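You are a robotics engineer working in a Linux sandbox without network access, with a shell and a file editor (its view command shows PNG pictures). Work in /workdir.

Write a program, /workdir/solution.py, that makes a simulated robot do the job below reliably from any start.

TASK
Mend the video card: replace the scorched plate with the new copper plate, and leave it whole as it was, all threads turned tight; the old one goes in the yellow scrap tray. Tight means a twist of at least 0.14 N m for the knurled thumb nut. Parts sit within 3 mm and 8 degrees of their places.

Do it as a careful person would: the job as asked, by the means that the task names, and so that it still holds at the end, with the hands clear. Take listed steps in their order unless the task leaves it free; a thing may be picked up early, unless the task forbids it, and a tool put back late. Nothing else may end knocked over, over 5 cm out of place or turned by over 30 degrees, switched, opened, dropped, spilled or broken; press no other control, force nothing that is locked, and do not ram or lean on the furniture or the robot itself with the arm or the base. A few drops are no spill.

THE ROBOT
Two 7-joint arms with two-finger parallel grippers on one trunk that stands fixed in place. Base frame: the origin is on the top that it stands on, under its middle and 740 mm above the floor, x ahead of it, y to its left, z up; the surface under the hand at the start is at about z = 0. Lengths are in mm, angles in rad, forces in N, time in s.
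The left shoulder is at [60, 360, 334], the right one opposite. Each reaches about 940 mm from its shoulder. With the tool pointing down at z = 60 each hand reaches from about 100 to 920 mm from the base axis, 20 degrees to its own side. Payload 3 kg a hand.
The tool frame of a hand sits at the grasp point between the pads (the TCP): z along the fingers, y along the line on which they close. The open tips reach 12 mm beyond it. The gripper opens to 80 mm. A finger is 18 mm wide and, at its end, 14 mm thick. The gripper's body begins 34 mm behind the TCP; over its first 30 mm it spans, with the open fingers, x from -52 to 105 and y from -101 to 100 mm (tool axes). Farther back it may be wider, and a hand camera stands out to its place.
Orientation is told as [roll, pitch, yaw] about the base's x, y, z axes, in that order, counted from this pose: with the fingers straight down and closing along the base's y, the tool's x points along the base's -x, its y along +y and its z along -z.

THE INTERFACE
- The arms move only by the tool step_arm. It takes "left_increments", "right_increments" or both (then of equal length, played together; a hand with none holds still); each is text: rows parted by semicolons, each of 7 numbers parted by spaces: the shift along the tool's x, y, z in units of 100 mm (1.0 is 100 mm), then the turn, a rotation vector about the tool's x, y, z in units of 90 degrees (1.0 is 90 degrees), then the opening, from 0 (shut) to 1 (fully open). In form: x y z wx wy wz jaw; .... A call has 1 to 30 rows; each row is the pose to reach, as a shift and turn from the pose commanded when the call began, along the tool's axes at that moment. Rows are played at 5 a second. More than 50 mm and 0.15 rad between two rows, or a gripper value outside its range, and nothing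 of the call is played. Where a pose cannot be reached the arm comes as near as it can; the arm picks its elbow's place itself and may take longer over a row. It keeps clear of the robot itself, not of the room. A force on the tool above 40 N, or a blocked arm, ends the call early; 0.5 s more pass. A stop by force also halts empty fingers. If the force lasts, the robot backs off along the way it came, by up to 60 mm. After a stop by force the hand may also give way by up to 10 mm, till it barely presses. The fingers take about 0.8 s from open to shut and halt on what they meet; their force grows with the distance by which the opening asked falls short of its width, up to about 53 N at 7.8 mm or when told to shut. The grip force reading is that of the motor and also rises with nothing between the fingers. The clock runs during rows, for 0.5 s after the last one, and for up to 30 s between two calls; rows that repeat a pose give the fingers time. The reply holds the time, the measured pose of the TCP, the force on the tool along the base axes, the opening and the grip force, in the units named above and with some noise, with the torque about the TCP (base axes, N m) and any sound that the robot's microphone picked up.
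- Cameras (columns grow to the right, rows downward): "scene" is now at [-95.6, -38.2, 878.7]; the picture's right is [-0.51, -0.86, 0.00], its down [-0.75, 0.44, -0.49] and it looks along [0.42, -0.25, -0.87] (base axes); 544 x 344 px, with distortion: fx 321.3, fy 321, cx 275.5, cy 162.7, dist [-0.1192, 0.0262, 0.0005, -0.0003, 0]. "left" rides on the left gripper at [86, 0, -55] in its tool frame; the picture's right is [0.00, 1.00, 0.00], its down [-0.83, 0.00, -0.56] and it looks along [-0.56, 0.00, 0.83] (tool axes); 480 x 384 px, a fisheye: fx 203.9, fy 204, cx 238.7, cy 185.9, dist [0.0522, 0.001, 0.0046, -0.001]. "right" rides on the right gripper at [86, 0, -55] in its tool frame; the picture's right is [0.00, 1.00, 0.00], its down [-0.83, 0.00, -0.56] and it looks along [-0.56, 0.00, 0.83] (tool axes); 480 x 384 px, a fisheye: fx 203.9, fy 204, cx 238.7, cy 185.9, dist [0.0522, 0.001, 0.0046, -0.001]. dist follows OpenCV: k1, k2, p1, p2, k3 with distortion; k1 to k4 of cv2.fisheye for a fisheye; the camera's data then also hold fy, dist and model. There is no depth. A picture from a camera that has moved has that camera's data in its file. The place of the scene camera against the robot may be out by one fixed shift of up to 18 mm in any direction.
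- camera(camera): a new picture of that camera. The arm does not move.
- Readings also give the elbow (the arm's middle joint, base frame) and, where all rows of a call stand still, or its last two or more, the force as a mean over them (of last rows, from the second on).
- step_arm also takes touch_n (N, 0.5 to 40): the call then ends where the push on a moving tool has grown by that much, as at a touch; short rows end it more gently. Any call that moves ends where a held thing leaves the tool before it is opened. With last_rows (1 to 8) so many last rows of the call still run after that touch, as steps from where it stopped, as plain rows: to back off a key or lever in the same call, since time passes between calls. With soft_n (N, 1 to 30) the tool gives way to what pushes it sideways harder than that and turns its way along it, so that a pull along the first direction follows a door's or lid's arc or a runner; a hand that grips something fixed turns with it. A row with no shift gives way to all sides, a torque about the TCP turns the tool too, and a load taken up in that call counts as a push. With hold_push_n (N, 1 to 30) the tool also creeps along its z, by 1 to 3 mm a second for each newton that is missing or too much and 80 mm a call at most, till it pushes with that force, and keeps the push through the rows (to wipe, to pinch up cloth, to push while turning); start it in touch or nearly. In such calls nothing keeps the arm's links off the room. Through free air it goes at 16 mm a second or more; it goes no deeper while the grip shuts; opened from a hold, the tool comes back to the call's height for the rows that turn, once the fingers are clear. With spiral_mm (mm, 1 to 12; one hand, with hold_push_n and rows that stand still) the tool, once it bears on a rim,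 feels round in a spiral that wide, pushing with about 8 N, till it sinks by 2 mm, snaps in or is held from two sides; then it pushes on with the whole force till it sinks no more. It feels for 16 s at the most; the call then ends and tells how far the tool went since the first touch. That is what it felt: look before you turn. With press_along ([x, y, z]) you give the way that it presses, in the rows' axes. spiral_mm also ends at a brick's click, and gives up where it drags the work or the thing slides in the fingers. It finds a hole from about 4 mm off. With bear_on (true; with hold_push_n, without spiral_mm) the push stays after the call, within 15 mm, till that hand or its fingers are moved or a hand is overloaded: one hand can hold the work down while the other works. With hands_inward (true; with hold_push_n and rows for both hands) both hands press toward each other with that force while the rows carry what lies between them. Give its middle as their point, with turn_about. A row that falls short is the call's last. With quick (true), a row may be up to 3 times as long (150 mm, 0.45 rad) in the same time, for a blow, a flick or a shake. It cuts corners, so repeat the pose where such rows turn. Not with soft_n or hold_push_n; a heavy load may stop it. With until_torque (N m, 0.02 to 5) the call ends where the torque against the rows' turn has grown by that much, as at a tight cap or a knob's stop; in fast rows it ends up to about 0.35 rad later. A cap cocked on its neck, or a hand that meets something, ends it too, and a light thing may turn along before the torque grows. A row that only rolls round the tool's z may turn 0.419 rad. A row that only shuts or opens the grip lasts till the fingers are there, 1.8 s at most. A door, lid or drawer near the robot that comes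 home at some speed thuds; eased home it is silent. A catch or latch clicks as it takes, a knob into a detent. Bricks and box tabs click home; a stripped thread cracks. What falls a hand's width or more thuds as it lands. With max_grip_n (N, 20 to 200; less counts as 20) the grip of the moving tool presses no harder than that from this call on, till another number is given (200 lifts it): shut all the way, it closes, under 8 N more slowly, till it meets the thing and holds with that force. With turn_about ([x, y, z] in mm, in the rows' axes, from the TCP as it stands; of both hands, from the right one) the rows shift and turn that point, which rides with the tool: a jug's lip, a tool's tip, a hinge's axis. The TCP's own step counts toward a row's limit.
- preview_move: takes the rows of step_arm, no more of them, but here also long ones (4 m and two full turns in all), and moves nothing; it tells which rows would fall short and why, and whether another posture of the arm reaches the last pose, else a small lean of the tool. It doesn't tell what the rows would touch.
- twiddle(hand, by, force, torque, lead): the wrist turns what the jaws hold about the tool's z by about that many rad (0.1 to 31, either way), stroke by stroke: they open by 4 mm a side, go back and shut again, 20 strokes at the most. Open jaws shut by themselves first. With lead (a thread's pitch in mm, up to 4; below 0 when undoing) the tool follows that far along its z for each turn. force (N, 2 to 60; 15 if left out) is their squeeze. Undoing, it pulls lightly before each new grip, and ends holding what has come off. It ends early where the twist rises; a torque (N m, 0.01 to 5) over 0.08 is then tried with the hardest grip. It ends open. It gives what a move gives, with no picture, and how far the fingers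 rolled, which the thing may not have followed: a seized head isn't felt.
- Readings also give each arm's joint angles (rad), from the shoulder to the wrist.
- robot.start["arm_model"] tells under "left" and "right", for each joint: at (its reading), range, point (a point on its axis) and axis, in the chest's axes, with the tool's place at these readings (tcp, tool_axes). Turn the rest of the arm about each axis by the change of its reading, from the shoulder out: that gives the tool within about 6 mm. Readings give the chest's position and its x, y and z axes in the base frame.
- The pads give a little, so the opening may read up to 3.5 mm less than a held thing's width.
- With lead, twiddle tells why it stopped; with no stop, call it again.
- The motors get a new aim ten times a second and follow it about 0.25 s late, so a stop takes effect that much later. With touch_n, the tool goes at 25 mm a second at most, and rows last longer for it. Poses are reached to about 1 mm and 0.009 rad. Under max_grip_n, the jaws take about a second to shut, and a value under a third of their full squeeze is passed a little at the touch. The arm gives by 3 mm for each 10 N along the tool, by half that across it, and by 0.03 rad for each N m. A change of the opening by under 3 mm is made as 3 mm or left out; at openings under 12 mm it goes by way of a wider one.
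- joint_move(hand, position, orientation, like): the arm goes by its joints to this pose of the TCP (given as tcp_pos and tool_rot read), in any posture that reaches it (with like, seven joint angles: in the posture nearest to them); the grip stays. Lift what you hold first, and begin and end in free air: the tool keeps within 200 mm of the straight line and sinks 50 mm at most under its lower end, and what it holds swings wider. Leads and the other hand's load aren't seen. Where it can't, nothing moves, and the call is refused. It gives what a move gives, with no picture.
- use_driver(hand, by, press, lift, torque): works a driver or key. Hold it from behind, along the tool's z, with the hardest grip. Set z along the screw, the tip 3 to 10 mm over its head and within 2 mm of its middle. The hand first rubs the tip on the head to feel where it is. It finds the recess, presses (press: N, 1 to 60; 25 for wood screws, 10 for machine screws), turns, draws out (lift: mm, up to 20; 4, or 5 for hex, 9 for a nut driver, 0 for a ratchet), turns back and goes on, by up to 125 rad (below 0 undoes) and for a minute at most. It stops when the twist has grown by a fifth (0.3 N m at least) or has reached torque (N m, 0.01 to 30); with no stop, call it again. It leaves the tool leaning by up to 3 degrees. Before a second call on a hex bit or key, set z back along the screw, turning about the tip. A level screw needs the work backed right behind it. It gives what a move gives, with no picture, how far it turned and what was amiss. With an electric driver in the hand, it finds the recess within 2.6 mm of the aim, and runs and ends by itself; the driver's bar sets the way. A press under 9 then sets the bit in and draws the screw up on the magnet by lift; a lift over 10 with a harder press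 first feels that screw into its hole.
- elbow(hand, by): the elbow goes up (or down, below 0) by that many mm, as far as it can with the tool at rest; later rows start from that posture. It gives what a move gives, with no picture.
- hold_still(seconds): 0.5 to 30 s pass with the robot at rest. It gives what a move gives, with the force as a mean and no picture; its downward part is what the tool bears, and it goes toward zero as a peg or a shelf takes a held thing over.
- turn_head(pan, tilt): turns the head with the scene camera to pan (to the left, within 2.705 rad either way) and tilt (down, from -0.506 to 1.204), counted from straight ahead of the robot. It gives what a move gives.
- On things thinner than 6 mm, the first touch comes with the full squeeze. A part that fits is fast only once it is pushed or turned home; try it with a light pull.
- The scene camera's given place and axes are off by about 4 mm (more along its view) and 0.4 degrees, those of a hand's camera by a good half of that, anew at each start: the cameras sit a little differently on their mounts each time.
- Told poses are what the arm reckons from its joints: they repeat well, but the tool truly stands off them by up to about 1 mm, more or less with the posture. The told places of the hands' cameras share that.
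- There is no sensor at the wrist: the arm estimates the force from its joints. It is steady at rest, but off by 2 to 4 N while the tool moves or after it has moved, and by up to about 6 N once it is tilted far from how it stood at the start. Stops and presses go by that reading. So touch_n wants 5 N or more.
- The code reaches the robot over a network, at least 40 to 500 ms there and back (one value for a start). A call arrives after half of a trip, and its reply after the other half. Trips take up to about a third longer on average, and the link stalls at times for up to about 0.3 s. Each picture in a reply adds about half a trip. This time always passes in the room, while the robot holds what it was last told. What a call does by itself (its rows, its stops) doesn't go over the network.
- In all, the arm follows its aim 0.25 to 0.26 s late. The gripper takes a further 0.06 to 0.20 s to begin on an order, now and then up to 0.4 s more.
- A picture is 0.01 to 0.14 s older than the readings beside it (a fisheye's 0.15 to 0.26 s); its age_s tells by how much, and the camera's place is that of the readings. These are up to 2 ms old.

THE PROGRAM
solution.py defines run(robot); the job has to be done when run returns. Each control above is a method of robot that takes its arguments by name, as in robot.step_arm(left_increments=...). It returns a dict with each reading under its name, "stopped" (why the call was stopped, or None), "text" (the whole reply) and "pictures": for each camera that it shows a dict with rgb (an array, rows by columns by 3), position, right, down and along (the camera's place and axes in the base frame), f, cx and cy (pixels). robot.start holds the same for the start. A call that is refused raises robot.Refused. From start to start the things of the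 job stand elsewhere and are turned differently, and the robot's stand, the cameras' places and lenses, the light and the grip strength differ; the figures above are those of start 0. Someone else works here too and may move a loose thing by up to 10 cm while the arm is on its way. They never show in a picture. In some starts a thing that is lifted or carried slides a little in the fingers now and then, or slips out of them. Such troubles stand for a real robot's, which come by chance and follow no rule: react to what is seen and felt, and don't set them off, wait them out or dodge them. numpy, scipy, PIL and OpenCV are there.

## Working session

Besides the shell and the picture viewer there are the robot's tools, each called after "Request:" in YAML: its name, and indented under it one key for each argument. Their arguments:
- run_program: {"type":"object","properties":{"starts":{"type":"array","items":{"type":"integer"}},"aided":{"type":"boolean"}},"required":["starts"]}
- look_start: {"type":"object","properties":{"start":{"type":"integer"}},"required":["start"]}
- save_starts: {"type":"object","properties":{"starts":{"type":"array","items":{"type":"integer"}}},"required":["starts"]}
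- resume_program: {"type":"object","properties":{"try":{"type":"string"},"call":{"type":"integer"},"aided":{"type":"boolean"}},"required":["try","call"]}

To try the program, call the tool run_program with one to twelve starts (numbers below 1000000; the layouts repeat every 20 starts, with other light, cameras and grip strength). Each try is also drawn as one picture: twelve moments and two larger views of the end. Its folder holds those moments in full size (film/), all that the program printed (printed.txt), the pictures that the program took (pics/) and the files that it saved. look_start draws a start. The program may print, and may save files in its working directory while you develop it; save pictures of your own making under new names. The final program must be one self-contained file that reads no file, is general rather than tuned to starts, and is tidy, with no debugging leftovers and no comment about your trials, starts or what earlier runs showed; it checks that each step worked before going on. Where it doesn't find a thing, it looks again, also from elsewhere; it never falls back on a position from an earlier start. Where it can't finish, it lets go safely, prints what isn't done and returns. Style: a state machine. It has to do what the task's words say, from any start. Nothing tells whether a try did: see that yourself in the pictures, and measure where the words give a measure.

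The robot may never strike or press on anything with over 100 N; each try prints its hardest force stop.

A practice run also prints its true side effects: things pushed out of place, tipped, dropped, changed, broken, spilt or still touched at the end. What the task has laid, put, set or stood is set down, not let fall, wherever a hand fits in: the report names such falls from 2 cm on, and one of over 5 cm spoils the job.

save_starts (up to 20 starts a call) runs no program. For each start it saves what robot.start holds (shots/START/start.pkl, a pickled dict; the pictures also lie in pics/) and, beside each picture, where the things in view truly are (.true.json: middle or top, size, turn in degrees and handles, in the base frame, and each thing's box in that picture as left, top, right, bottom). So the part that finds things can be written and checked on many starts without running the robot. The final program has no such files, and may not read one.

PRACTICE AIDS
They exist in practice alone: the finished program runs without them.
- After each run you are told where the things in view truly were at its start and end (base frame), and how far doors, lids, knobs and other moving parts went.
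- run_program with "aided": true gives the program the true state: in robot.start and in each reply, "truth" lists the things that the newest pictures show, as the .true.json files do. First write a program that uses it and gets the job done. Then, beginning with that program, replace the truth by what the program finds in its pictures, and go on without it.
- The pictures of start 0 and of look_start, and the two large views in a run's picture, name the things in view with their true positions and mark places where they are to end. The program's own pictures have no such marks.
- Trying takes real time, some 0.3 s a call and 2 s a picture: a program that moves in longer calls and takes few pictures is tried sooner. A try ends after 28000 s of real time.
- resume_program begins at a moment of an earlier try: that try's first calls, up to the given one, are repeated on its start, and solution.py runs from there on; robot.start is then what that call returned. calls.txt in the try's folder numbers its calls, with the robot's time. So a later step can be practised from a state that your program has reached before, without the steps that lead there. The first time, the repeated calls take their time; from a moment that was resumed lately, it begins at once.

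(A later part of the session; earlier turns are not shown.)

```bash
cd /workdir/runs && ls -d 054* 055* | wc -l; for d in 054* 055*; do echo "== $d"; cat $d/printed.txt | cut -c1-170 | tail -12; done 2>/dev/null | head -230
```

```text
24
== 054_start240
Trouble at "put the thumb nuts back": the hand did not get to its place.
The second nut is tight with 0.34 N m.
The first nut is tight with 0.38 N m.
The card is mended.
== 054_start241
The second nut is tight with 0.21 N m.
The first nut is tight with 0.40 N m.
The card is mended.
== 054_start242
The second nut is tight with 0.36 N m.
The first nut is tight with 0.24 N m.
The card is mended.
== 054_start243
The second nut is tight with 0.23 N m.
The first nut is tight with 0.27 N m.
The card is mended.
== 054_start244
Trouble at "put the scorched plate in the tray": the scorched plate slipped out of the fingers.
The second nut is tight with 0.55 N m.
The first nut is tight with 0.47 N m.
The card is mended.
== 054_start245
The second nut is tight with 0.26 N m.
The first nut is tight with 0.35 N m.
The card is mended.
== 054_start246
The second nut is tight with 0.21 N m.
The first nut is tight with 0.34 N m.
The card is mended.
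== 054_start247
The second nut is tight with 0.37 N m.
The first nut is tight with 0.38 N m.
The card is mended.
== 054_start248
The second nut is tight with 0.37 N m.
The first nut is tight with 0.26 N m.
The card is mended.
== 054_start249
Trouble at "put the scorched plate in the tray": the scorched plate slipped out of the fingers.
The second nut is tight with 0.30 N m.
The first nut is tight with 0.40 N m.
The card is mended.
== 054_start250
The second nut is tight with 0.46 N m.
The first nut is tight with 0.29 N m.
The card is mended.
== 054_start251
The second nut is tight with 0.35 N m.
The first nut is tight with 0.32 N m.
The card is mended.
== 055_start252
The second nut is tight with 0.25 N m.
The first nut is tight with 0.47 N m.
The card is mended.
== 055_start253
The second nut is tight with 0.29 N m.
The first nut is tight with 0.52 N m.
The card is mended.
== 055_start254
The second nut is tight with 0.35 N m.
The first nut is tight with 0.31 N m.
The card is mended.
== 055_start255
Trouble at "undo the thumb nuts": the arm found no way.
Trouble at "take the shroud and the heat sink off": the arm found no way.
Trouble at "put the thumb nuts back": the second nut is not where it was.
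The second nut is tight with 0.28 N m.
The first nut is tight with 0.41 N m.
The card is mended.
== 055_start256
Trouble at "undo the thumb nuts": the arm found no way.
The second nut is tight with 0.42 N m.
The first nut is tight with 0.21 N m.
The card is mended.
== 055_start257
Trouble at "take the thumb nuts off": the first nut slipped out of the fingers.
The second nut is tight with 0.25 N m.
The first nut is tight with 0.22 N m.
The card is mended.
== 055_start258
Trouble at "put the heat sink and the shroud back": the shroud is not where it was.
The second nut is tight with 0.27 N m.
The first nut is tight with 0.27 N m.
The card is mended.
== 055_start259
The second nut is tight with 0.32 N m.
Trouble at "put the thumb nuts back": the first nut is not where it was.
The first nut is tight with 0.32 N m.
The card is mended.
== 055_start271
Trouble at "put the heat sink and the shroud back": the shroud is not where it was.
The second nut is tight with 0.29 N m.
The first nut is tight with 0.42 N m.
The card is mended.
== 055_start273
The second nut is tight with 0.36 N m.
The first nut is tight with 0.31 N m.
The card is mended.
== 055_start275
Trouble at "undo the thumb nuts": the arm found no way.
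Trouble at "take the shroud and the heat sink off": the arm found no way.
Trouble at "put the heat sink and the shroud back": the arm found no way.
The second nut is tight with 0.55 N m.
The first nut is tight with 0.33 N m.
The card is mended.
== 055_start276
Trouble at "undo the thumb nuts": the arm found no way.
The second nut is tight with 0.45 N m.
The first nut is tight with 0.58 N m.
The card is mended.
```

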